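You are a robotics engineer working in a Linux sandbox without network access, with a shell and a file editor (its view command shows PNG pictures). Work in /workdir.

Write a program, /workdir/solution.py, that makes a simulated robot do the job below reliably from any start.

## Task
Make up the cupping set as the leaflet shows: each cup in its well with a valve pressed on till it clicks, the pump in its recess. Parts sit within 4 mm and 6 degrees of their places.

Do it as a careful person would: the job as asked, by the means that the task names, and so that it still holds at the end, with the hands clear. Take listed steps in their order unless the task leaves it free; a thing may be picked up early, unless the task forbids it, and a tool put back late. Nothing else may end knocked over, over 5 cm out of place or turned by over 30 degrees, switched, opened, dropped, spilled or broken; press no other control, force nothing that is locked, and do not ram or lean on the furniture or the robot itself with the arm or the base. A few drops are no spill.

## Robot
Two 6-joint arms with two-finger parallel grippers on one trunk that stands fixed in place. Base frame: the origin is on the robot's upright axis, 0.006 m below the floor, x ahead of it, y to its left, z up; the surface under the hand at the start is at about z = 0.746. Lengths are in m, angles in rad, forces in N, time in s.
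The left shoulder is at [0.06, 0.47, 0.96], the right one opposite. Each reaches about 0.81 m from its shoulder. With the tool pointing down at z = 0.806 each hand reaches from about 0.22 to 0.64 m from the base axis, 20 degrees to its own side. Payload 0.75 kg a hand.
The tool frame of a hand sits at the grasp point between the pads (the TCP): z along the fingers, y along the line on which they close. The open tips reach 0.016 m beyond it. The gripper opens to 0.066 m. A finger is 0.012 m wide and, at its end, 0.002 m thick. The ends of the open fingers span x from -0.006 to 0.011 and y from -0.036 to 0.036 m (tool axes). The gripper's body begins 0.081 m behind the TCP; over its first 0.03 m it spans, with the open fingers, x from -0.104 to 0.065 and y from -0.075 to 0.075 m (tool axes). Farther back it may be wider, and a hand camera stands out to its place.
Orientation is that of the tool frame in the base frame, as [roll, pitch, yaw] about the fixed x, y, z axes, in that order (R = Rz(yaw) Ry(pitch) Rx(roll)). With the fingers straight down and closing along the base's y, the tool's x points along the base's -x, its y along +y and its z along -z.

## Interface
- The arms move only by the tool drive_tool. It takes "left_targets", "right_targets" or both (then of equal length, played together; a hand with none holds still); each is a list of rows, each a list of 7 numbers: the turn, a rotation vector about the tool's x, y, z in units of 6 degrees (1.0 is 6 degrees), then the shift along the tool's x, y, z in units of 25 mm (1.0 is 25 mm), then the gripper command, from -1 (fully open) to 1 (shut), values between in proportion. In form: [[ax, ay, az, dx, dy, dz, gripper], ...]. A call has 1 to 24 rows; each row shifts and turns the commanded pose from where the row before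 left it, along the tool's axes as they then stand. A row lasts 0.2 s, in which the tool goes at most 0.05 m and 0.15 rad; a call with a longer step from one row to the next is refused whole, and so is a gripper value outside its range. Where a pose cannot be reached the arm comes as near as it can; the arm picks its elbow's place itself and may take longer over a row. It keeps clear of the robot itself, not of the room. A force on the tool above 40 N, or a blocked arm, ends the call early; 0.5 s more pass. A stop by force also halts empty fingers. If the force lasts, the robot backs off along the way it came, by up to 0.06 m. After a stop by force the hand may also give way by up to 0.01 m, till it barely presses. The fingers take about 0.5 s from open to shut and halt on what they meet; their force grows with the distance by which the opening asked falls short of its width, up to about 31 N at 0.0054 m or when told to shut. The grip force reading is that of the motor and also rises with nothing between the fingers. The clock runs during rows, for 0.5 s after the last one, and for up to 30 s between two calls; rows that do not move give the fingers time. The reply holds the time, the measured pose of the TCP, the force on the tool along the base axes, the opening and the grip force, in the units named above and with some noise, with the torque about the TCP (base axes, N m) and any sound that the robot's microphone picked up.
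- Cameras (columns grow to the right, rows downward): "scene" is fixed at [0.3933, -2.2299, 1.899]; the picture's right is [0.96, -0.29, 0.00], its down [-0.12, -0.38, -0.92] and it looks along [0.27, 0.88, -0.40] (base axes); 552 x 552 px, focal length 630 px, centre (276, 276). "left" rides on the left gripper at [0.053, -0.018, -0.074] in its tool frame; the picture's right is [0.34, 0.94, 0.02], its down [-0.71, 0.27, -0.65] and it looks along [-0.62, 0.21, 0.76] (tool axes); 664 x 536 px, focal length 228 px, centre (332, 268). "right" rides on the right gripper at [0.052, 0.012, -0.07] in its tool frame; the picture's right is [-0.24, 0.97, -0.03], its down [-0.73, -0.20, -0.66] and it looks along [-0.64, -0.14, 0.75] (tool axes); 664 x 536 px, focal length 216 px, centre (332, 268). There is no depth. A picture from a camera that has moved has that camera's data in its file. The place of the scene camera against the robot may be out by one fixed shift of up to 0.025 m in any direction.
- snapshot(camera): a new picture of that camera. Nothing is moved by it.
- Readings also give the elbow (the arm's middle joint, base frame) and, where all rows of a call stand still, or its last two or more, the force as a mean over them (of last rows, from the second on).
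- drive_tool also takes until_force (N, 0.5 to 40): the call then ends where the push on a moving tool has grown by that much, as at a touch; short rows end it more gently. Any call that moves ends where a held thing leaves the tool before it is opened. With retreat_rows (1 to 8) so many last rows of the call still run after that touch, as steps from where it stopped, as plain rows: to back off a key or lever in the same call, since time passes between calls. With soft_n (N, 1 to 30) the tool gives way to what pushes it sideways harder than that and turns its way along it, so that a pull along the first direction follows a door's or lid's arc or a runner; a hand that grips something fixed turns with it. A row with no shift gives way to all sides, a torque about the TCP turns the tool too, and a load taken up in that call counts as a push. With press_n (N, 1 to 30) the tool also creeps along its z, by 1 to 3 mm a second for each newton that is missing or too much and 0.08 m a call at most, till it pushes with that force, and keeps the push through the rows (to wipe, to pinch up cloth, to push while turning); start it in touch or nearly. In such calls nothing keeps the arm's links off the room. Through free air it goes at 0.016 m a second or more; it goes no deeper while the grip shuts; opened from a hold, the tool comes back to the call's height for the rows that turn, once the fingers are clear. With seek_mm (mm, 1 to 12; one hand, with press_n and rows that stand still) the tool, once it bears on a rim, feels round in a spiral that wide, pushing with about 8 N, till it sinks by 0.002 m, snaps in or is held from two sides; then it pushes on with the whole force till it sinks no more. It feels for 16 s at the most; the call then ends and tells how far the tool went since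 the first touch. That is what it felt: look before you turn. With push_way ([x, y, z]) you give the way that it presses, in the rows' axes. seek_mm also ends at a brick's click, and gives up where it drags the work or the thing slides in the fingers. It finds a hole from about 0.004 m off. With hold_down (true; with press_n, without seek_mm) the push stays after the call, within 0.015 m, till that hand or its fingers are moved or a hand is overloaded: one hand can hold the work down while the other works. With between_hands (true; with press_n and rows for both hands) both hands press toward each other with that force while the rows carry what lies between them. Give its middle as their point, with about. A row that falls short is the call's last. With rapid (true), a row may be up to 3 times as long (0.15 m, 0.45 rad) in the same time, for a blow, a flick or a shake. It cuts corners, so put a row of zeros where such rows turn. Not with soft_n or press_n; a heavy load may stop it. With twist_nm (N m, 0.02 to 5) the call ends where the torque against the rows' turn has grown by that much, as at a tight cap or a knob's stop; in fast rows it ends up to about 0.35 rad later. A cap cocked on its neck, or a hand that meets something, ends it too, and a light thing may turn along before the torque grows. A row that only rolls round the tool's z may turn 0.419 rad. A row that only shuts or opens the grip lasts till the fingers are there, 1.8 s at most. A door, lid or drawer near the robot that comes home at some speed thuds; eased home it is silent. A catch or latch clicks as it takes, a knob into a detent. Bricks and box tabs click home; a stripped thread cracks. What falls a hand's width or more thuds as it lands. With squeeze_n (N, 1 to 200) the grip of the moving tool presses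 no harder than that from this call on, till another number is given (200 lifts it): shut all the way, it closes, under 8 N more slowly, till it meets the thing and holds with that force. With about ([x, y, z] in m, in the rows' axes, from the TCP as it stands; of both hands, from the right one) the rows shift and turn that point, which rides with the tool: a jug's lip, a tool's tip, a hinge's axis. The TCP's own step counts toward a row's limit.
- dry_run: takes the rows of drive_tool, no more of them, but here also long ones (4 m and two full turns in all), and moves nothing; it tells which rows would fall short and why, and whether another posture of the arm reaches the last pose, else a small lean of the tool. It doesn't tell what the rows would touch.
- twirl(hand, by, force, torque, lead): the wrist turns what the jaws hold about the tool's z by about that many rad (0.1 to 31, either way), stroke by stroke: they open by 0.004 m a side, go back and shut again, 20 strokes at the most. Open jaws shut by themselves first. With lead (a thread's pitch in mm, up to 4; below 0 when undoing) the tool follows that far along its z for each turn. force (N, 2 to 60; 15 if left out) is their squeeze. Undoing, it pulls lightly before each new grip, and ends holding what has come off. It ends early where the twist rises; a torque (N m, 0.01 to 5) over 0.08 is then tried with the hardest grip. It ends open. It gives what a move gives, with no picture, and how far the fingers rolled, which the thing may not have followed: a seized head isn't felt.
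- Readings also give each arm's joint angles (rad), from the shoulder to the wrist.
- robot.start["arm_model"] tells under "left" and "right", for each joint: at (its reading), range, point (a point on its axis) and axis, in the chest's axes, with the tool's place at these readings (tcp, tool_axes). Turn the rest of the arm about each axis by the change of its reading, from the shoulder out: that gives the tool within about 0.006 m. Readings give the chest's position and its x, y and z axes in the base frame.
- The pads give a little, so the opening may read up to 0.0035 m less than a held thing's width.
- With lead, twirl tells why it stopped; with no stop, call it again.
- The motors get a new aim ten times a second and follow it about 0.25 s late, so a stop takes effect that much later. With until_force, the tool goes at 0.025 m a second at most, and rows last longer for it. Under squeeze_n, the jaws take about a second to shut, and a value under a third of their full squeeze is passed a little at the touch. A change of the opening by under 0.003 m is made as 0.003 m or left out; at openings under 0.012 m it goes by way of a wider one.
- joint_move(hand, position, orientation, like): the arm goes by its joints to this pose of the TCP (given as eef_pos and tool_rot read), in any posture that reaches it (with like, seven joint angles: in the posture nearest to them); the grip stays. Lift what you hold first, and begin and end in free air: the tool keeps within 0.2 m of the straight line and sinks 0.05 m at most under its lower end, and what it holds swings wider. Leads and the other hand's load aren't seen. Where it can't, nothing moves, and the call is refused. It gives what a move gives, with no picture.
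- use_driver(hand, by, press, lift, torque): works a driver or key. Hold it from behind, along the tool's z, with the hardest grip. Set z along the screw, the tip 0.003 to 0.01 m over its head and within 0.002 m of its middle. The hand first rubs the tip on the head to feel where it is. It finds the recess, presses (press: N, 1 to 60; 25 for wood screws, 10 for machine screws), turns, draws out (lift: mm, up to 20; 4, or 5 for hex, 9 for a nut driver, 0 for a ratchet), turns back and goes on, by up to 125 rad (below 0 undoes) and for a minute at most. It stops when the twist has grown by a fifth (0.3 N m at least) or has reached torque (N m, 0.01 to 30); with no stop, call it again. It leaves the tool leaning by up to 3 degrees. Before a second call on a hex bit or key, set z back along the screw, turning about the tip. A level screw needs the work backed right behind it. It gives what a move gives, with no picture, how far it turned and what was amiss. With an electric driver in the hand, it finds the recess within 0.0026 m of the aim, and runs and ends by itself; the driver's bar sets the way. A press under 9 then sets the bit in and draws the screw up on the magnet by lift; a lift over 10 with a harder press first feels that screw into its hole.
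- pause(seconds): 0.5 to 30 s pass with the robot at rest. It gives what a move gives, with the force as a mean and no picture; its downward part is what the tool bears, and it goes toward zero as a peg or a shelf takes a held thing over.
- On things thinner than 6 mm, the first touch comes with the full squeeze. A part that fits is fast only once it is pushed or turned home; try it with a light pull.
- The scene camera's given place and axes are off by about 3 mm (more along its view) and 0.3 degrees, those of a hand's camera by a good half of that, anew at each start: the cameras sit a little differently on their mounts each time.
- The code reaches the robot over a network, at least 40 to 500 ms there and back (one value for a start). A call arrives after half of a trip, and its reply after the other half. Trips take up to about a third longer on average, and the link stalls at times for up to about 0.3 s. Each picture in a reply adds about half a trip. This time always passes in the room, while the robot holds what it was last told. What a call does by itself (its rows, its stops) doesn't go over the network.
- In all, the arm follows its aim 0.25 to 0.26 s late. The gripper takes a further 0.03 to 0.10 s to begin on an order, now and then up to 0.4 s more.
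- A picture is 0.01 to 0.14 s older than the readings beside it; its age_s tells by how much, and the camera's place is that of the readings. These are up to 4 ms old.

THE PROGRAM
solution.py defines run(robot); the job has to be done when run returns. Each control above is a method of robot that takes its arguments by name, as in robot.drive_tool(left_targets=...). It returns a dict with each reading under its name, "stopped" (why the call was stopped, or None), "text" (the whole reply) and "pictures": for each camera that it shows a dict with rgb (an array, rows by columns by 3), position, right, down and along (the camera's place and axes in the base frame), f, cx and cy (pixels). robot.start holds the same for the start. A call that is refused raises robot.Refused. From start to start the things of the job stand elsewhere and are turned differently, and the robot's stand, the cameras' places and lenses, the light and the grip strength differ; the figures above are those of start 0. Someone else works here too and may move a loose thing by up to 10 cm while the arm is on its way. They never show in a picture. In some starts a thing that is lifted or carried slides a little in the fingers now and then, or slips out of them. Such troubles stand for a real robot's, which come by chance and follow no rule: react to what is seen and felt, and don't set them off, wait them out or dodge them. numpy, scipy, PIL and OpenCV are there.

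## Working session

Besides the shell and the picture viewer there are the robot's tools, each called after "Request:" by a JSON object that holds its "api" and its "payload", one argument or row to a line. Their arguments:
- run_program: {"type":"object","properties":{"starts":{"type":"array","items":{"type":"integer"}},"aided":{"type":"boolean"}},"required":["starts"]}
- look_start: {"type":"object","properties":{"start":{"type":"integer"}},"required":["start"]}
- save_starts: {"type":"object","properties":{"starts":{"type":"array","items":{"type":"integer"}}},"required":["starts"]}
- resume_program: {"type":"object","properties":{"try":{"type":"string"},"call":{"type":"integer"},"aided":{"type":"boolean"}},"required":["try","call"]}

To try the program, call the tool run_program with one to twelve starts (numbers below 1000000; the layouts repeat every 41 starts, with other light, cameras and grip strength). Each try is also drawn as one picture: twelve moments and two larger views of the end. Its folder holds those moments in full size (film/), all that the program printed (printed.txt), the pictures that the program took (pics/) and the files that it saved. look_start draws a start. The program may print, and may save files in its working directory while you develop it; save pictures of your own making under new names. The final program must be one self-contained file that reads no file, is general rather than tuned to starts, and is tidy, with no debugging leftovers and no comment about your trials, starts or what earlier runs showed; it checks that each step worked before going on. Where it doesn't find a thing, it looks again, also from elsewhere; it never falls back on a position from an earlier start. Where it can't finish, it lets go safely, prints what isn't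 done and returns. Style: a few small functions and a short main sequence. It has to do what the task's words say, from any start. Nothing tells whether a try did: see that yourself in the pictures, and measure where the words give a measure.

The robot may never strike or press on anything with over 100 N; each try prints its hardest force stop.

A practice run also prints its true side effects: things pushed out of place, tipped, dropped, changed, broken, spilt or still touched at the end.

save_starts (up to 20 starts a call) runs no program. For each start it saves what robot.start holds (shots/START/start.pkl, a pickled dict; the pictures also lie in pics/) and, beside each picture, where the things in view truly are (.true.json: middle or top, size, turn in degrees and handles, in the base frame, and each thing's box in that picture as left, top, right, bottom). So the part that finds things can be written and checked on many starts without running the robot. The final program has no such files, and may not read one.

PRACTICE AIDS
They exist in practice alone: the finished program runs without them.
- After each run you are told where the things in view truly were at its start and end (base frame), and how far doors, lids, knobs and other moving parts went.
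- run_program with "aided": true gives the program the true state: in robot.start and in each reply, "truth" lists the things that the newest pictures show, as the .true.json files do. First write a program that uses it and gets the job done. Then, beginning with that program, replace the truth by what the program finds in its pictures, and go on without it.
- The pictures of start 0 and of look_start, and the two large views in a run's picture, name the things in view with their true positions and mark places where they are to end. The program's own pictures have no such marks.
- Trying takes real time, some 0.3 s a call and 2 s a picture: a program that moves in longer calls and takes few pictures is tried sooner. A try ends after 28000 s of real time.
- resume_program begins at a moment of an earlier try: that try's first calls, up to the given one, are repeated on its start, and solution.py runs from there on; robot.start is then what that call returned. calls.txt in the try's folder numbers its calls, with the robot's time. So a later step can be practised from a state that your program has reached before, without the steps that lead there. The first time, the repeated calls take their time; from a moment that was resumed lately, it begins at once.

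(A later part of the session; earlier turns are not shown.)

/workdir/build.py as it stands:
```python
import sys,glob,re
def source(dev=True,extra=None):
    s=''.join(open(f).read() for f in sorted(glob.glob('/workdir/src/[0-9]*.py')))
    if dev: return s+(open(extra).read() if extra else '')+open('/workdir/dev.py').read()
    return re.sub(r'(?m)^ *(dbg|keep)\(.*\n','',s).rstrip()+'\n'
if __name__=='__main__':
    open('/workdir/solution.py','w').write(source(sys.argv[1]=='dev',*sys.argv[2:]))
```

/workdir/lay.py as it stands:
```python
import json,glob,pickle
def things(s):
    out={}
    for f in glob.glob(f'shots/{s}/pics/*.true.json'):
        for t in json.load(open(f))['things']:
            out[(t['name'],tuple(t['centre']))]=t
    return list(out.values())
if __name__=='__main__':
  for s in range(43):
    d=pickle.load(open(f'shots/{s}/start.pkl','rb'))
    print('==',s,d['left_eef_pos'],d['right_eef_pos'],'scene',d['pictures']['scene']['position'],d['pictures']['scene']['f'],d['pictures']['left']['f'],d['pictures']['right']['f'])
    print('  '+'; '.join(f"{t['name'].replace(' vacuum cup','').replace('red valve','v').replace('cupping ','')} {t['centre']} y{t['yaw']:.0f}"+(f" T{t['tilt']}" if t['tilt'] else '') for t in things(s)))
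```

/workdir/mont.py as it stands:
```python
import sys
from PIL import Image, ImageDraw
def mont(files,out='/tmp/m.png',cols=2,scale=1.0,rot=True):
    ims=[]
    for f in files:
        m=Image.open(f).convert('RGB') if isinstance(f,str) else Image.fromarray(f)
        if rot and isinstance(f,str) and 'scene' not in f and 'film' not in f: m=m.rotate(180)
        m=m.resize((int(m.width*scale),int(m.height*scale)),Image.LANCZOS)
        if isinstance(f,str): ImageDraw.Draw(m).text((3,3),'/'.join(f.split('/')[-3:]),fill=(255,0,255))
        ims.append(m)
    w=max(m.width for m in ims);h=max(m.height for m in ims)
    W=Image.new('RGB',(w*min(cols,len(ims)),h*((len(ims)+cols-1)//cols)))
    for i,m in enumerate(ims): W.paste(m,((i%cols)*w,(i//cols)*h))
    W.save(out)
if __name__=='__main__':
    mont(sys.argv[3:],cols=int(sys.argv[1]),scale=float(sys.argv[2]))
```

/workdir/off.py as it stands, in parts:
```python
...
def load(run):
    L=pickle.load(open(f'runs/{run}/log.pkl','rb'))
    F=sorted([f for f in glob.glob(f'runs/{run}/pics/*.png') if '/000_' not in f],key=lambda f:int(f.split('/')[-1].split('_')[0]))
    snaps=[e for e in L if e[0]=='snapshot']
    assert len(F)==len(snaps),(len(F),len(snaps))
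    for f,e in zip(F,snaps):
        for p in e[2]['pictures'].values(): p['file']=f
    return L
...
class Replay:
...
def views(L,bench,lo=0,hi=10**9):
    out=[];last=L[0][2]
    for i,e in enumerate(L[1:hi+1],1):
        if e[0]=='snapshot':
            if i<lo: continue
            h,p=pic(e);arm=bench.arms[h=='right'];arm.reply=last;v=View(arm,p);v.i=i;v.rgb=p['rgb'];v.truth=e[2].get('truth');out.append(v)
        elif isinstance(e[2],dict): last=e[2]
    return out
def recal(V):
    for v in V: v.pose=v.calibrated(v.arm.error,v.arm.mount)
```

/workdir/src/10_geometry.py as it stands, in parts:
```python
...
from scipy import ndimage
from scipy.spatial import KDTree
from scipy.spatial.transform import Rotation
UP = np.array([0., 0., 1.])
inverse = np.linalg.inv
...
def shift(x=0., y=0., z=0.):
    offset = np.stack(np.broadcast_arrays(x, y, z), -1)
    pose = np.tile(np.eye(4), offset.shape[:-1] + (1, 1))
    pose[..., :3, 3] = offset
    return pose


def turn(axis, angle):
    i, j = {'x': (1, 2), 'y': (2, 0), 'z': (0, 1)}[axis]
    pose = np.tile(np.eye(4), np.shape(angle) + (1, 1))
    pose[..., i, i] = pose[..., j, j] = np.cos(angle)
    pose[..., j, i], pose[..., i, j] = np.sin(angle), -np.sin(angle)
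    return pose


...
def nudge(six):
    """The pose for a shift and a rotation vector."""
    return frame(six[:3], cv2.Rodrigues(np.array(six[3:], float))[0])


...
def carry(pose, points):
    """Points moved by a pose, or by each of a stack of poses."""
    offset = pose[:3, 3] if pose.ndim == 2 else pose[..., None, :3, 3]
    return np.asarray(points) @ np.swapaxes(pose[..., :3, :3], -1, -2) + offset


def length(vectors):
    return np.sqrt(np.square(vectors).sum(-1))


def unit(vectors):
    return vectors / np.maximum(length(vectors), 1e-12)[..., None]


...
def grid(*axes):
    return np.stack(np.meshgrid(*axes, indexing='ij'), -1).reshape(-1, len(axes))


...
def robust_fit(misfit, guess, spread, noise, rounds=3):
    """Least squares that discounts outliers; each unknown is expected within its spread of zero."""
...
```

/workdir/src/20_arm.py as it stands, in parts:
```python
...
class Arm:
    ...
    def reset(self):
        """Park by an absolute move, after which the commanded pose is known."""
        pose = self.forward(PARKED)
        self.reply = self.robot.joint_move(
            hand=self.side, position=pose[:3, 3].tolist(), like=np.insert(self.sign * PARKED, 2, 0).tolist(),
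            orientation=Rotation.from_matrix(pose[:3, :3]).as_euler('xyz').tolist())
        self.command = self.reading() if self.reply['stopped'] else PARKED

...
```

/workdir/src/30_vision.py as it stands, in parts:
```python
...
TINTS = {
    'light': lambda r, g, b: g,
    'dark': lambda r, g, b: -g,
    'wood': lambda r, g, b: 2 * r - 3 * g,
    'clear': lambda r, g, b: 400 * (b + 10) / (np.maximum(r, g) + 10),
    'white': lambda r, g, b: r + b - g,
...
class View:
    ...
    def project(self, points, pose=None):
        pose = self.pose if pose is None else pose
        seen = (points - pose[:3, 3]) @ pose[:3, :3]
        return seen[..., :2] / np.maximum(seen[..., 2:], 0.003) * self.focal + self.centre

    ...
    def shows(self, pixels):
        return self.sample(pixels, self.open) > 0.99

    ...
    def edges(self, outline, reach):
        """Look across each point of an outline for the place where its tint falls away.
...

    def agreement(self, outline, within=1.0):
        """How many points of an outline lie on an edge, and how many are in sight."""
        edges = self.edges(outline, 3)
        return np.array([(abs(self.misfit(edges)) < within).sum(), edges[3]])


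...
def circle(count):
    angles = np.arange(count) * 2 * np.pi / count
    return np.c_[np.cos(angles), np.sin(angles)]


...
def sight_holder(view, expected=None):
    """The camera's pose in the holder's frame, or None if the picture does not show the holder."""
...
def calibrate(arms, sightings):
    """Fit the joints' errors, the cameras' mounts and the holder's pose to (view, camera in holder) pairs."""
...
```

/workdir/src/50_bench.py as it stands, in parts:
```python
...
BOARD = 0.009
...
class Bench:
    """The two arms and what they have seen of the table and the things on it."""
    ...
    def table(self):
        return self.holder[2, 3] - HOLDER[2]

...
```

View /tmp/m.png

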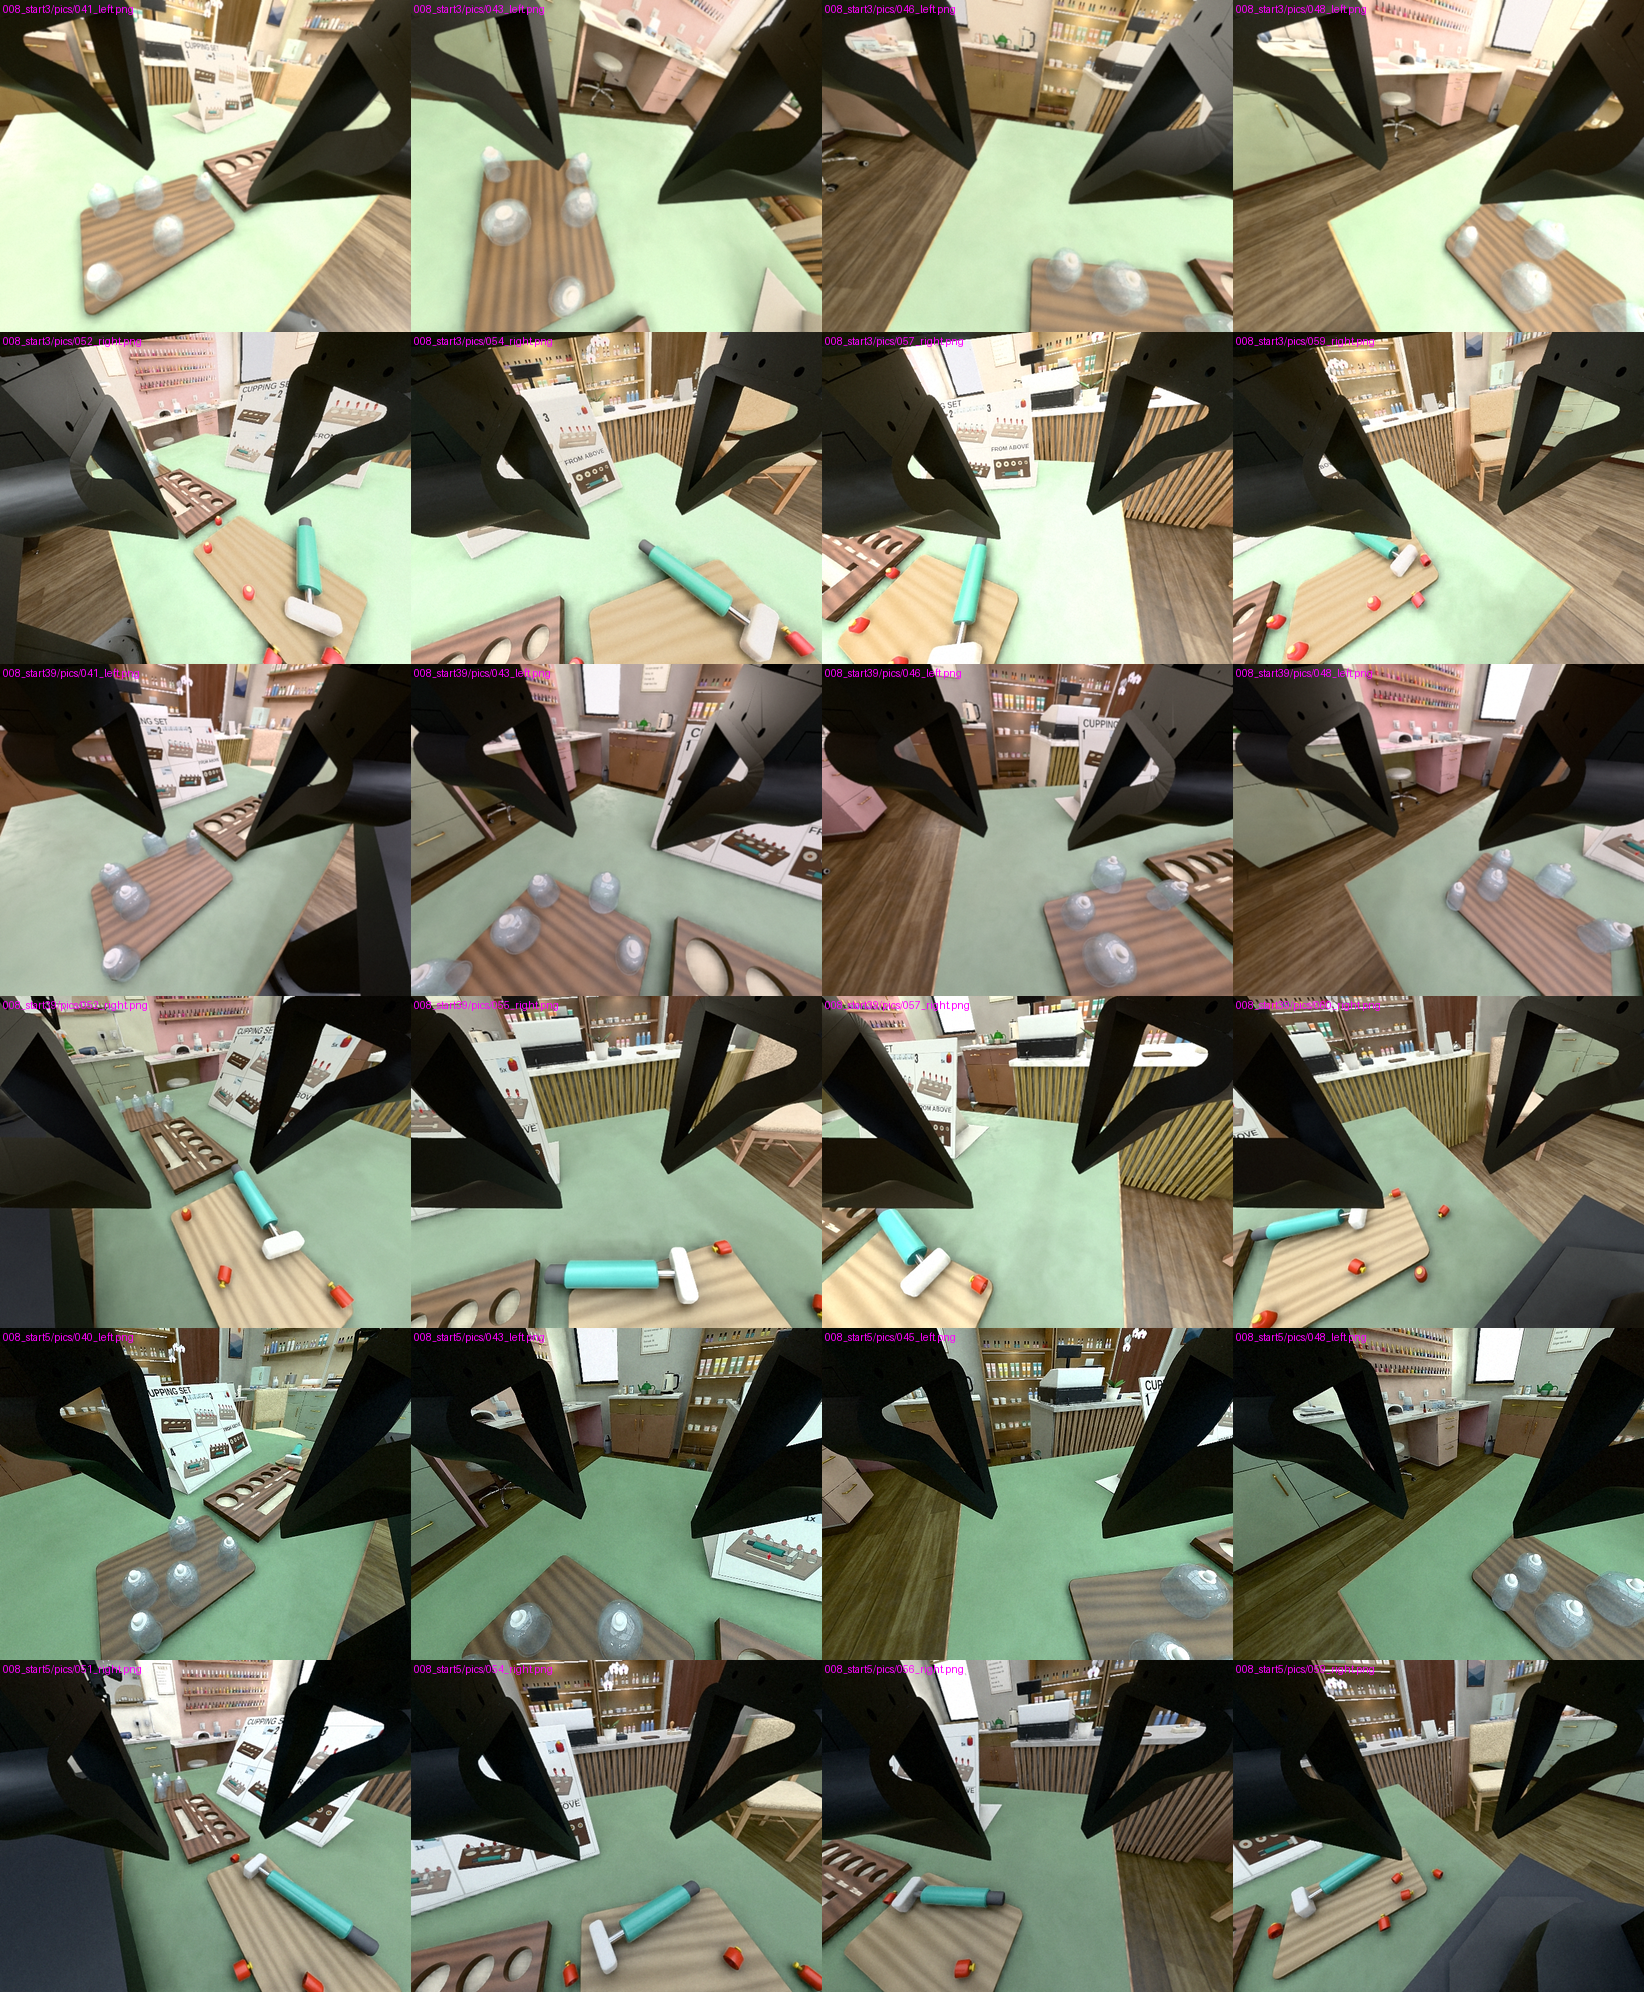

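```bash
cd /workdir && cat > src/40_parts.py <<'EOF'
# ---------------------------------------------------------------- the parts

class Piece:
    """A convex piece of a part: a profile of (radius, height) in mm, swept around the part's z axis."""

    def __init__(self, tint, profile, section=circle(32), samples=40):
        profile = np.array(profile) / 1000
        self.tint, self.samples, self.ends = tint, samples, profile[[0, -1], 1]
        self.points = np.vstack([np.c_[radius * section, np.full(len(section), z)] for radius, z in profile])
        self.faces = ConvexHull(np.vstack([profile, profile * [-1, 1]])).equations

    def gaps(self, points):
        radial = np.stack([length(points[..., :2]), points[..., 2]], -1)
        return (radial @ self.faces[:, :2].T + self.faces[:, 2]).max(-1)

    def silhouette(self, view, pose):
        """Points spread along its outline, their outward normals in the picture, and the outline's corners."""
        points = carry(pose, self.points)
        pixels = view.project(points).astype(np.float32)
        hull = cv2.convexHull(pixels, returnPoints=False)[:, 0]
        hull = np.r_[hull, hull[0]]
        sides = np.diff(pixels[hull], axis=0)
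        run_up = np.r_[0, np.cumsum(length(sides))]
        at = (np.arange(self.samples) + 0.5) / self.samples * run_up[-1]
        spread = np.array([np.interp(at, run_up, column) for column in points[hull].T]).T
        return spread, unit(sides[np.searchsorted(run_up, at) - 1, ::-1]) * [1, -1], pixels[hull]


class Kind:
    """A kind of part: its pieces, and the radius, heights and squeeze at which it is gripped."""

    def __init__(self, name, pieces, radius, grip_heights, squeeze):
        self.name, self.pieces, self.squeeze = name, pieces, squeeze
        self.radius, self.grip_heights = radius / 1000, np.array(grip_heights) / 1000
        self.skin = np.vstack([piece.points[::4] for piece in pieces])
        self.middle = pieces[0].ends.mean()

    def outline(self, view, pose):
        """The pieces' outlines, without the stretches that other pieces hide."""
        eye = carry(inverse(pose), view.pose[:3, 3])[2]
        shapes = [(piece, abs(np.clip(eye, *piece.ends) - eye), *piece.silhouette(view, pose)) for piece in self.pieces]
        outline = []
        for piece, behind, points, normals, _ in shapes:
            pixels, shown = view.project(points).tolist(), np.ones(len(points), bool)
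            for other, other_behind, _, _, corners in shapes:
                if other is not piece and (other_behind < behind or other.tint == piece.tint):
                    shown &= [cv2.pointPolygonTest(corners, pixel, True) < -0.5 for pixel in pixels]
            outline.append((points[shown], normals[shown], piece.tint))
        return outline


def cup_kind(name, rim):
    wall, arc = rim - 1.5, np.linspace(0, np.pi / 2, 6)
    dome = np.c_[8 + (wall - 8) * np.cos(arc), 37 + 16 * np.sin(arc)]
    pieces = [Piece('clear', [(wall, 0), *dome], samples=60), Piece('clear', [(rim, 0), (rim, 3)]),
              Piece('white', [(8, 52.5), (8, 54)], samples=16), Piece('white', [(4.5, 54), (4.5, 64)], samples=24)]
    return Kind(f'{name} cup', pieces, wall, [32], 12)


CUPS = [cup_kind(*sized) for sized in (('broad', 28), ('large', 25), ('medium', 22), ('small', 19), ('slim', 16))]
VALVE = Kind('valve', [Piece('red', [(8.5, 0), (8.5, 15), (7, 17)]),
                       Piece('yellow', [(3.7, 20.5), (3.7, 22), (2.5, 22.7)], samples=24)], 8.5, [9], 25)
BAR = np.sign(circle(32)) * abs(circle(32)) ** 0.2 * [1, 0.5]
PUMP = Kind('pump', [Piece('teal', [(15, z) for z in range(30, 151, 20)], samples=70),
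                     Piece('dark', [(11, 0), (11, 30)], samples=24),
                     Piece('white', [(28, 169), (28, 187)], BAR)], 15, [105, 85, 125], 20)


def fit(kind, pose, views, spread, reaches=(6, 4, 3, 2)):
    """Refine a part's pose by its outlines; spread is how far it may be off sideways, in height and in tilt."""
    pivot, change = shift(*carry(pose, kind.middle * UP)), np.zeros(6)

    def moved(six):
        return pivot @ nudge(six) @ inverse(pivot)

    for reach in reaches:
        found = [(view, view.edges(kind.outline(view, moved(change) @ pose), reach)) for view in views]
        back = inverse(moved(change))

        def misfit(six):
            step = moved(six) @ back
            return np.concatenate([view.misfit(edges, step) for view, edges in found])

        change = robust_fit(misfit, change, np.repeat(spread, [2, 1, 3]) / 3, reach / 3, rounds=1)
    return moved(change) @ pose


def match(kind, pose, views):
    """How well the views show a part at a pose: about 0 for not at all, up to 1."""
    contrasts = [view.contrasts(kind.outline(view, pose)) for view in views]
    return np.concatenate(contrasts).sum() / max(sum(map(len, contrasts)), 30 * len(views))


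def likely_spots(kind, views, around, level):
    """The places near a point where the views agree most on a kind's tint, the plainest first."""
    cell = 0.003
    points = (grid(*[np.arange(-90, 90) * cell] * 2, [0]) + [*around[:2], level]).reshape(180, 180, 3)
    size, layers = np.sqrt(kind.radius * kind.middle) / cell, []
    for view in views:
        pixels = view.project(points)
        tint, shown = view.tint(pixels, kind.pieces[0].tint), view.shows(pixels).astype(np.float32)
        near, wide = (cv2.GaussianBlur(tint * shown, (0, 0), blur) / (cv2.GaussianBlur(shown, (0, 0), blur) + 1e-3)
                      for blur in (0.5 * size, 1.6 * size))
        layers.append((near - wide) * shown)
    strength = cv2.GaussianBlur(np.sort(layers, 0)[-2], (0, 0), 0.3 * size)
    peaks = (strength == ndimage.maximum_filter(strength, int(size) + 2)) & (strength > 4)
    return points[peaks][np.argsort(-strength[peaks])]


def resting_poses(kind, spot, level):
    """Ways for a part to stand or lie at a spot on a level: the upright one first."""
    count = 24 if kind is PUMP else 10
    lying = (shift(*spot[:2], level + kind.radius) @ turn('z', np.arange(count) * 2 * np.pi / count)
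             @ turn('x', np.pi / 2) @ shift(z=-kind.middle))
    return list(lying) if kind is PUMP else [shift(*spot[:2], level), *lying]


def identify(kinds, spot, level, views):
    """The best (match, kind, pose) for each of some kinds at a spot."""
    found = {kind: (-1, kind, None) for kind in kinds}
    for poses in zip(*(resting_poses(kind, spot, level) for kind in kinds)):
        for kind, pose in zip(kinds, poses):
            pose = fit(kind, pose, views, (0.03, 0.01, 0.3), (16, 10, 6, 3, 2) if kind is PUMP else (7, 5, 3, 2))
            found[kind] = max(found[kind], (match(kind, pose, views), kind, pose), key=lambda option: option[0])
        if kinds[0] in CUPS and max(option[0] for option in found.values()) > 0.55:
            break
    return list(found.values())


class Part:
    def __init__(self, kind):
        self.kind, self.pose = kind, None

    def middle(self):
        return carry(self.pose, self.kind.middle * UP)

    def gaps(self, points):
        local = carry(inverse(self.pose), points)
        return np.min([piece.gaps(local) for piece in self.kind.pieces], 0)


EOF
python3 - <<'EOF'
p='/workdir/src/10_geometry.py';s=open(p).read()
s=s.replace("import KDTree","import ConvexHull, KDTree");open(p,'w').write(s)
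p='/workdir/src/30_vision.py';s=open(p).read()
s=s.replace('''    def agreement(self''','''    def contrasts(self, outline):
        """For each point of an outline in sight, from -1 to 1, how plainly its tint falls away there."""
        values = [np.zeros(0)]
        for points, normals, name in outline:
            if len(points):
                pixels = self.project(points)[:, None] + np.array([[-1.5], [1.5]]) * normals[:, None]
                values.append(np.tanh(self.tint(pixels, name) @ [1, -1] / 20)[self.shows(pixels).all(1)])
        return np.concatenate(values)

    def agreement(self''');open(p,'w').write(s)
EOF
cat > t2.py <<'EOF'
from off import *
import sys,os
def draw(v,items,scale=1):
    im=cv2.resize(v.rgb,None,fx=scale,fy=scale,interpolation=cv2.INTER_CUBIC)
    for k,P in items:
        for pts,n,name in k.outline(v,P):
            for p in (v.project(pts)+.5)*scale-.5:
                if abs(p).max()<1e4: cv2.circle(im,(int(round(p[0])),int(round(p[1]))),0 if scale<2 else 1,(255,0,255),-1)
    return im
def truths(L):
    out={}
    for e in L:
        if isinstance(e[2],dict):
            for t in e[2].get('truth') or []: out[t['name'],tuple(t['centre'])]=t
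    return list(out.values())
if __name__=='__main__':
  for run_ in sys.argv[1:]:
    L=load(run_);R=Replay(L);b=Bench(R)
    for a in b.arms:a.reset()
    V=views(L,b);S=[]
    for v in V[:-8]:
        recal([v]);x=sight_holder(v,b.holder)
        if x is not None:S.append((v,x));b.holder=calibrate(b.arms,S)
    recal(V);T=truths(L);t0=time.time();print('==',run_,len(S),len(V)-8)
    for kinds,W,x,n in((CUPS,V[-8:-4],-.32,8),([VALVE],V[-4:],.34,7),([PUMP],V[-4:],.34,2)):
        lev=b.table()+BOARD;k=kinds[len(kinds)//2]
        for spot in likely_spots(k,W,carry(b.holder,[x,0,0]),lev+k.radius-.003)[:n]:
            r=identify(kinds,spot,lev,W);m,k2,P=max(r,key=lambda o:o[0])
            c=carry(P,[0,0,k2.skin[:,2].max()/2]);t=min(T,key=lambda t:length(c-t['centre']))
            print(k2.name,[round(float(o[0]),2) for o in r],'tilt',round(np.degrees(np.arccos(P[2,2]))),'|',t['name'],(c-t['centre'])*1000,t['tilt'])
    print(time.time()-t0)
EOF
python3 t2.py 008_start3 008_start39 008_start5 008_start27
```

```text
== 008_start3 13 13
large cup [0.47, 0.82, 0.71, 0.48, 0.39] tilt 4 | large vacuum cup [-2.2  2.  -0.3] 0
slim cup [0.24, 0.51, 0.52, 0.65, 0.71] tilt 4 | small vacuum cup [-0.3  1.  -3.2] 0
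small cup [0.2, 0.25, 0.3, 0.34, 0.3] tilt 97 | broad vacuum cup [ 7.3 -3.3 -6.2] 0
medium cup [0.4, 0.51, 0.79, 0.77, 0.47] tilt 0 | medium vacuum cup [-4.1  5.   0.8] 0
slim cup [0.2, 0.23, 0.27, 0.35, 0.47] tilt 4 | slim vacuum cup [0.1 5.2 1.2] 0
broad cup [0.17, 0.12, 0.16, 0.17, 0.17] tilt 93 | medium vacuum cup [166.2 136.7  -1.9] 0
slim cup [0.15, 0.14, 0.17, 0.14, 0.26] tilt 89 | small vacuum cup [ 74.6 -21.1 -23.7] 0
slim cup [0.1, 0.13, 0.15, 0.16, 0.16] tilt 87 | large vacuum cup [-65.7 -24.6 -14.3] 0
valve [0.84] tilt 6 | red valve [-0.1  3.3  1.6] 0
valve [0.81] tilt 99 | red valve [-0.5 10.  -6.9] 0
valve [0.94] tilt 90 | red valve [2.3 2.7 0.6] 90
valve [0.79] tilt 4 | red valve [1.2 2.8 1.4] 0
valve [0.75] tilt 78 | red valve [ 3.1  2.1 -2.3] 74
valve [0.34] tilt 96 | hand pump [  0.4 -23.8  -0.5] 0
valve [0.23] tilt 86 | hand pump [ 6.4 28.  -2.7] 0
pump [0.47] tilt 90 | hand pump [29.7 11.4  1.2] 0
pump [0.2] tilt 76 | red valve [-47.5   7.5   5.3] 0
7.500723838806152
== 008_start39 13 13
large cup [0.57, 0.81, 0.69, 0.5, 0.33] tilt 1 | large vacuum cup [ 8.1 -7.7  0.5] 0
small cup [0.21, 0.31, 0.37, 0.46, 0.43] tilt 91 | small vacuum cup [ 14.5 -19.1  -9.9] 0
broad cup [0.65, 0.51, 0.49, 0.47, 0.45] tilt 3 | broad vacuum cup [ 5.  -8.4 -0.2] 15
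medium cup [0.23, 0.35, 0.38, 0.31, 0.3] tilt 98 | medium vacuum cup [ 25.9  -9.5 -13.6] 0
slim cup [0.26, 0.29, 0.34, 0.51, 0.89] tilt 1 | slim vacuum cup [ 7.2 -7.6  2.4] 0
slim cup [0.2, 0.18, 0.16, 0.17, 0.22] tilt 110 | medium vacuum cup [157.4 144.4 -24.7] 0
medium cup [0.14, 0.17, 0.17, 0.16, 0.17] tilt 99 | medium vacuum cup [114.7 147.1 -14.5] 0
slim cup [0.25, 0.26, 0.28, 0.29, 0.31] tilt 107 | cupping holder [113.7  51.1  13.1] 0
valve [0.93] tilt 95 | red valve [-4.4 -9.1 -0.2] 90
valve [0.94] tilt 89 | red valve [-2.1 -7.8 -5.6] 90
valve [0.84] tilt 3 | red valve [-0.8 -5.6 -4.3] 0
valve [0.27] tilt 96 | hand pump [ -0.1  46.6 -10.9] 0
valve [0.19] tilt 92 | hand pump [-18.3   9.5  -8.9] 0
valve [0.19] tilt 84 | hand pump [-22.9  -0.3  -7.3] 0
valve [0.18] tilt 91 | hand pump [-21.6   1.   -9.9] 0
pump [0.4] tilt 88 | hand pump [12.2 25.   2.1] 0
pump [0.81] tilt 90 | hand pump [-2.9 -8.9 -0.3] 0
7.800071477890015
== 008_start5 13 13
broad cup [0.52, 0.48, 0.45, 0.32, 0.29] tilt 3 | broad vacuum cup [ 11.1 -12.   -4.6] 0
medium cup [0.2, 0.27, 0.35, 0.31, 0.29] tilt 97 | medium vacuum cup [ 21.4  -9.7 -12.5] 0
medium cup [0.43, 0.62, 0.65, 0.52, 0.29] tilt 6 | large vacuum cup [ 8.3 -7.7  1.9] 0
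broad cup [0.22, 0.15, 0.11, 0.13, 0.12] tilt 86 | medium vacuum cup [198.2 141.9   4. ] 0
slim cup [0.16, 0.12, 0.19, 0.28, 0.5] tilt 10 | slim vacuum cup [12.3 -5.4 -3.4] 0
large cup [0.15, 0.17, 0.15, 0.13, 0.14] tilt 85 | medium vacuum cup [136.3 144.4  -8.4] 0
medium cup [0.34, 0.36, 0.46, 0.31, 0.39] tilt 94 | broad vacuum cup [ 120.4 -169.5  -17.2] 0
small cup [0.28, 0.32, 0.34, 0.36, 0.31] tilt 88 | broad vacuum cup [  12.4 -135.3  -10.1] 0
valve [0.93] tilt 89 | red valve [-4.5 -6.7  2.6] 90
valve [0.94] tilt 79 | red valve [-3.6 -4.3 -1.6] 76
valve [0.84] tilt 91 | red valve [-6.6 -4.3  1.8] 90
valve [0.81] tilt 83 | red valve [-4.8 -6.5 -0.2] 90
valve [0.14] tilt 92 | hand pump [ 21.5  25.4 -13.9] 0
valve [0.37] tilt 92 | hand pump [ 30.6  67.5 -15.5] 0
valve [0.21] tilt 98 | hand pump [-24.8 -19.8  -7.3] 0
pump [0.77] tilt 90 | hand pump [-4.4 -7.9  1.6] 0
pump [0.17] tilt 88 | red valve [-15.3  65.6  22. ] 76
9.73821473121643
== 008_start27 13 13
large cup [0.32, 0.85, 0.68, 0.42, 0.34] tilt 3 | large vacuum cup [-2.9 -1.2 -0.2] 0
large cup [0.64, 0.79, 0.5, 0.36, 0.27] tilt 3 | broad vacuum cup [-3.8 -0.9  1. ] 0
small cup [0.27, 0.3, 0.28, 0.33, 0.29] tilt 90 | small vacuum cup [ 15.9 -30.6 -12.7] 0
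small cup [0.15, 0.14, 0.25, 0.37, 0.35] tilt 89 | broad vacuum cup [  1.6 -60.1 -23.8] 0
slim cup [0.35, 0.32, 0.32, 0.37, 0.47] tilt 103 | cupping holder [26.1 47.1  0.3] 0
medium cup [0.37, 0.22, 0.44, 0.32, 0.37] tilt 98 | cupping holder [ 16.  116.   -2.8] 0
slim cup [0.2, 0.21, 0.25, 0.27, 0.3] tilt 85 | vacuum cup board [83.6 52.1 13.3] 0
medium cup [0.43, 0.46, 0.51, 0.43, 0.35] tilt 108 | broad vacuum cup [183.8   9.4 -13.2] 0
valve [0.97] tilt 84 | red valve [-1.4 -1.1 -0.6] 90
valve [0.93] tilt 91 | red valve [-1.7 -0.3  0.6] 90
valve [0.96] tilt 82 | red valve [-2.1 -0.7  1.3] 90
valve [0.92] tilt 96 | red valve [-1.7 -0.8  0.6] 90
valve [0.92] tilt 4 | red valve [-2.2 -0.5  0.6] 0
valve [0.21] tilt 84 | hand pump [ 30.  -15.3  -9.1] 0
valve [0.22] tilt 90 | hand pump [ 29.   -7.6 -11.1] 0
pump [0.56] tilt 94 | hand pump [-8.9 21.6  0.3] 0
pump [0.24] tilt 93 | red valve [-30.9  17.7  -1.1] 90
9.024816036224365
```

```bash
cd /workdir && cat > t3.py <<'EOF'
from t2 import *
def prep(run_,n=8):
    L=load(run_);R=Replay(L);b=Bench(R)
    for a in b.arms:a.reset()
    V=views(L,b);S=[]
    for v in V[:-n]:
        recal([v]);x=sight_holder(v,b.holder)
        if x is not None:S.append((v,x));b.holder=calibrate(b.arms,S)
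    recal(V);return L,b,V,S
def crop(v,k,P,size=300,tint=None,pad=.7,items=None):
    px=v.project(carry(P,k.skin));c=(px.min(0)+px.max(0))/2;r=max(15,np.ptp(px,axis=0).max()*pad);s=size/2/r
    M=np.array([[-s,0,size/2+c[0]*s],[0,-s,size/2+c[1]*s]]);im=cv2.warpAffine(v.rgb,M,(size,size),flags=cv2.INTER_CUBIC)
    if tint:
        t=TINTS[tint](*np.moveaxis(cv2.warpAffine(v.image,M,(size,size)),-1,0));lo,hi=np.percentile(t,[2,98]);im=np.repeat(np.clip((t-lo)/(hi-lo+1e-6)*255,0,255)[...,None],3,2).astype(np.uint8)
    else:
      for k,P in items or [(k,P)]:
        for pts,n,name in k.outline(v,P):
            for p in v.project(pts)@M[:,:2].T+M[:,2]:
                if abs(p).max()<1e4: cv2.circle(im,(int(round(p[0])),int(round(p[1]))),1,(255,0,255),-1)
    return im
if __name__=='__main__':
  ims=[]
  for r in('008_start27','008_start39','008_start5','008_start3'):
    L,b,V,S=prep(r);T=truths(L);H=[t for t in T if 'holder' in t['name']][0];M=b.holder@inverse(shift(*H['centre'])@shift(z=.011)@turn('z',np.radians(H['yaw'])))
    for k in(CUPS[0],CUPS[3]):
        t=[t for t in T if k.name.split()[0] in t['name']][0];P=M@shift(*t['centre'])@shift(z=-.032);W=V[-8:-4];P=fit(k,P,W,(.03,.01,.3));print(r,k.name,match(k,P,W))
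        for v in W[:3]: ims+=[crop(v,k,P,260),crop(v,k,P,260,'clear')]
  mont(ims,cols=6)
EOF
python3 t3.py
```

```text
008_start27 broad cup 0.7732749774303128
008_start27 small cup 0.8593405737092554
008_start39 broad cup 0.8477360938750145
008_start39 small cup 0.8211708686113285
008_start5 broad cup 0.8961559957102145
008_start5 small cup 0.5415231634252051
008_start3 broad cup 0.7438579096162005
008_start3 small cup 0.8006351230056165
```

View /tmp/m.png

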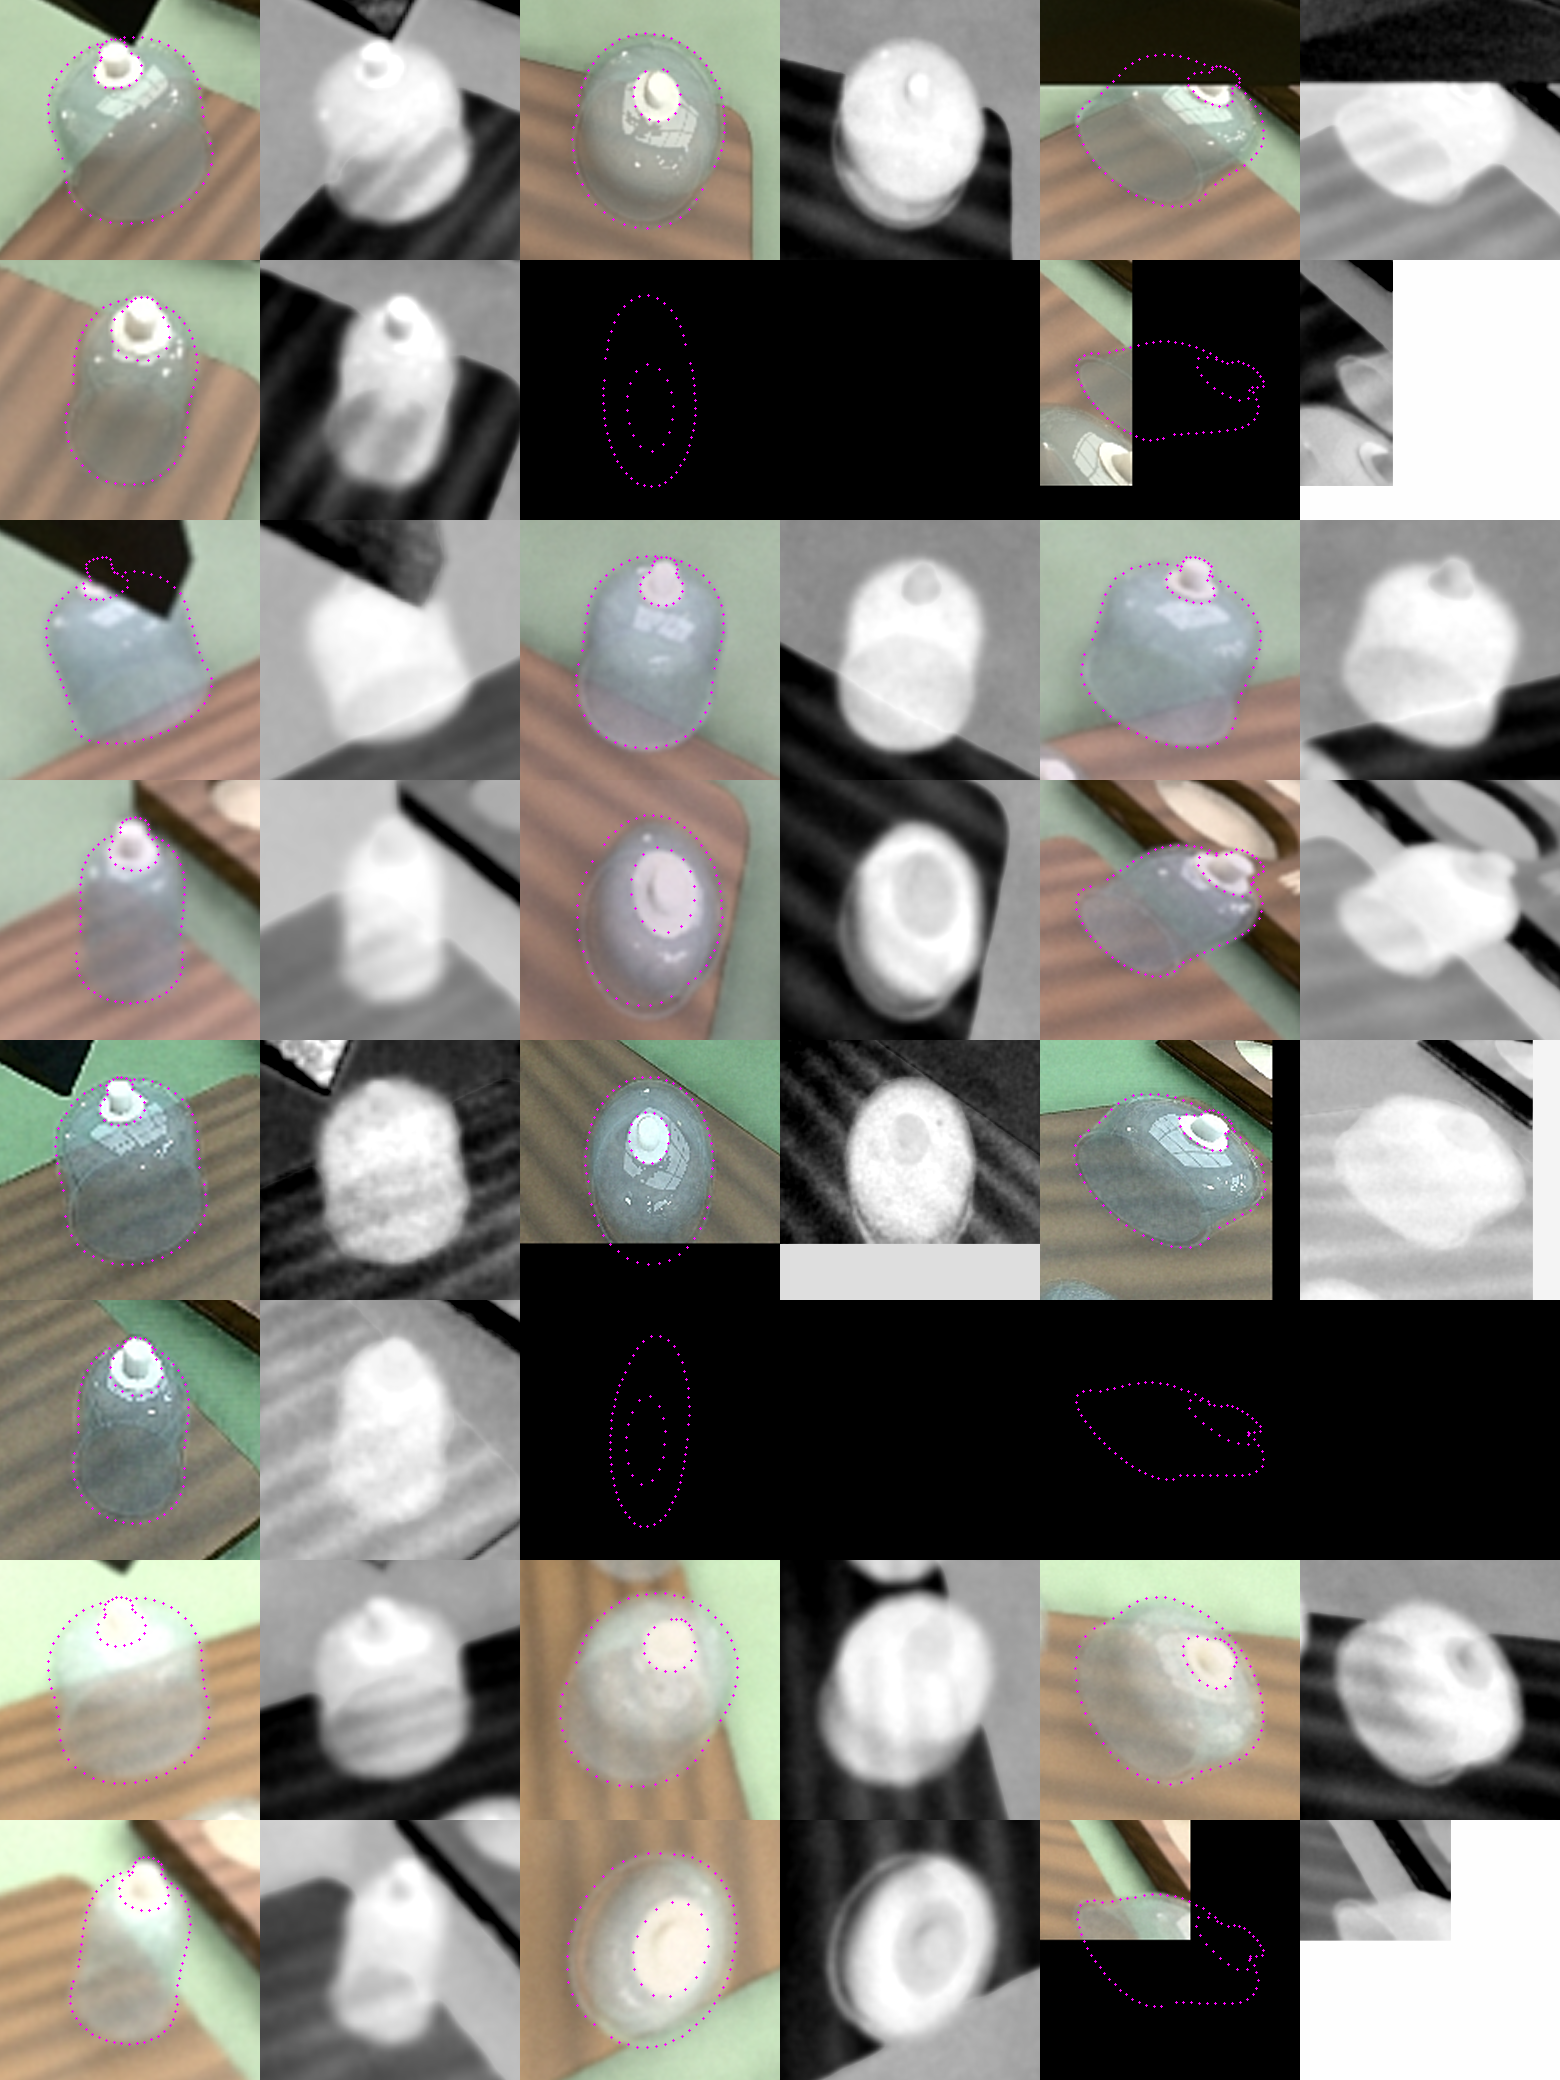

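```bash
cd /workdir && cat > t4.py <<'EOF'
from t3 import *
D={}
for r in('008_start27','008_start39','008_start5','008_start3','008_start12','008_start21','007_start0'):
    L,b,V,S=prep(r);T=truths(L);H=[t for t in T if 'holder' in t['name']][0];M=b.holder@inverse(shift(*H['centre'])@shift(z=.011)@turn('z',np.radians(H['yaw'])))
    for t in T:
        k=[k for k in CUPS+[VALVE,PUMP] if k.name.split()[0] in t['name'] and 'board' not in t['name']]
        if not k: continue
        k=k[0];c=carry(M,t['centre']);W=V[-8:-4] if k in CUPS else V[-4:]
        if k in CUPS and t['tilt']>30: continue
        if k in CUPS: P=fit(k,shift(*c)@shift(z=-.032),W,(.03,.01,.3),(10,6,4,3,2,2));m=match(k,P,W)
        else: m,_,P=identify([k],c,c[2]-k.radius,W)[0]
        if m<.7: continue
        for v in W:
            e=v.edges(k.outline(v,P),3)
            if len(e[0])<45: continue
            for i,o in enumerate(k.outline(v,P)):
                e=v.edges([o],3)
                if not len(e[0]):continue
                loc=carry(inverse(P),e[0]);J=np.stack([((v.project(e[0]+d*1e-4)-v.project(e[0]))*e[2]).sum(1)*10 for d in np.eye(3)],1)
                D.setdefault((k.name if i==0 or k not in CUPS else 'cup',i),[]).append(np.c_[loc[:,2]*1000,length(loc[:,:2])*1000,-v.misfit(e)/length(J),unit(J)@P[:3,:3]])
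for key,x in sorted(D.items()):
    x=np.vstack(x);print(key,len(x),end=': ')
    for lo,hi in((-1,-.7),(-.7,-.25),(-.25,.25),(.25,.5),(.5,.75),(.75,1)):
        s=(x[:,5]>=lo)&(x[:,5]<hi)
        if s.sum()>8: print(f'nz{lo:+.2f} z{np.median(x[s,0]):.0f} {np.median(x[s,2]):+.2f}({s.sum()})',end=' | ')
    if key==('pump',2): print('x',np.median(x[abs(x[:,3])>.85,2]),'y',np.median(x[abs(x[:,4])>.5,2]))
    if key[1]==0 and 'cup' in key[0]: print([round(np.median(x[(abs(x[:,5])<.1)&(abs(x[:,0]-z)<5),2]),2).item() for z in(12,22,32)],end='')
    print()
EOF
python3 t4.py; python3 -c "
import lay
print({t['name']:t['size'] for t in lay.things(12)})"
```

```text
('broad cup', 0) 703: nz-0.25 z37 -0.65(305) | nz+0.25 z42 -0.58(154) | nz+0.50 z46 -0.69(211) | nz+0.75 z50 -0.22(33) | [-0.67, -0.64, -0.64]
('cup', 1) 1846: nz-1.00 z0 -0.47(40) | nz-0.70 z0 -0.28(946) | nz-0.25 z0 +0.13(850) | nz+0.25 z3 +0.11(10) | 
('cup', 2) 1008: nz-1.00 z52 -0.98(53) | nz-0.70 z52 -0.45(402) | nz-0.25 z53 +0.09(328) | nz+0.25 z54 +0.45(154) | nz+0.50 z54 +0.78(68) | 
('cup', 3) 725: nz-0.25 z64 -0.02(174) | nz+0.25 z64 -0.27(230) | nz+0.50 z64 -0.37(280) | nz+0.75 z64 -0.54(41) | 
('large cup', 0) 532: nz-0.25 z37 -0.51(193) | nz+0.25 z42 -0.07(190) | nz+0.50 z46 +0.00(149) | [-0.8, -0.9, -0.63]
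('medium cup', 0) 635: nz-0.25 z35 -0.44(275) | nz+0.25 z46 -0.17(192) | nz+0.50 z46 -0.24(168) | [-0.22, -0.96, -0.82]
('pump', 0) 1589: nz-1.00 z30 +0.43(85) | nz-0.70 z30 -0.21(56) | nz-0.25 z90 -0.41(1431) | nz+0.50 z150 -3.38(10) | 
('pump', 1) 363: nz-1.00 z0 -0.96(70) | nz-0.70 z0 -1.42(31) | nz-0.25 z12 +0.01(233) | nz+0.75 z30 -0.60(24) | 
('pump', 2) 942: nz-1.00 z169 -0.44(327) | nz-0.70 z169 -1.18(21) | nz-0.25 z178 -0.25(237) | nz+0.50 z187 -0.68(37) | nz+0.75 z187 -0.27(312) | x -0.28592436735685983 y -0.5524135378010766

('slim cup', 0) 404: nz-0.25 z37 -0.22(242) | nz+0.25 z50 +0.02(138) | nz+0.50 z50 -0.00(24) | [0.35, 0.06, -0.19]
('small cup', 0) 318: nz-0.25 z36 -0.62(193) | nz+0.25 z46 -0.59(53) | nz+0.50 z50 -0.17(68) | [-0.69, -0.78, -0.63]
('valve', 0) 2845: nz-1.00 z0 -0.61(542) | nz-0.70 z0 -0.35(240) | nz-0.25 z7 -0.27(1334) | nz+0.25 z15 -0.43(107) | nz+0.50 z16 -0.61(270) | nz+0.75 z17 -0.37(352) | 
('valve', 1) 1619: nz-1.00 z20 +0.42(376) | nz-0.70 z20 +0.16(168) | nz-0.25 z21 -0.13(343) | nz+0.25 z22 +0.15(82) | nz+0.50 z22 +0.22(128) | nz+0.75 z23 +0.02(522) | 
{'cupping holder': [0.316, 0.17, 0.022], 'broad vacuum cup': [0.056, 0.056, 0.064], 'large vacuum cup': [0.05, 0.05, 0.064], 'medium vacuum cup': [0.044, 0.044, 0.064], 'small vacuum cup': [0.038, 0.038, 0.064], 'slim vacuum cup': [0.032, 0.032, 0.064], 'hand pump': [0.187, 0.056, 0.03], 'red valve': [0.017, 0.017, 0.022], 'vacuum cup board': [0.24, 0.165, 0.009], 'valve board': [0.24, 0.15, 0.009]}
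```

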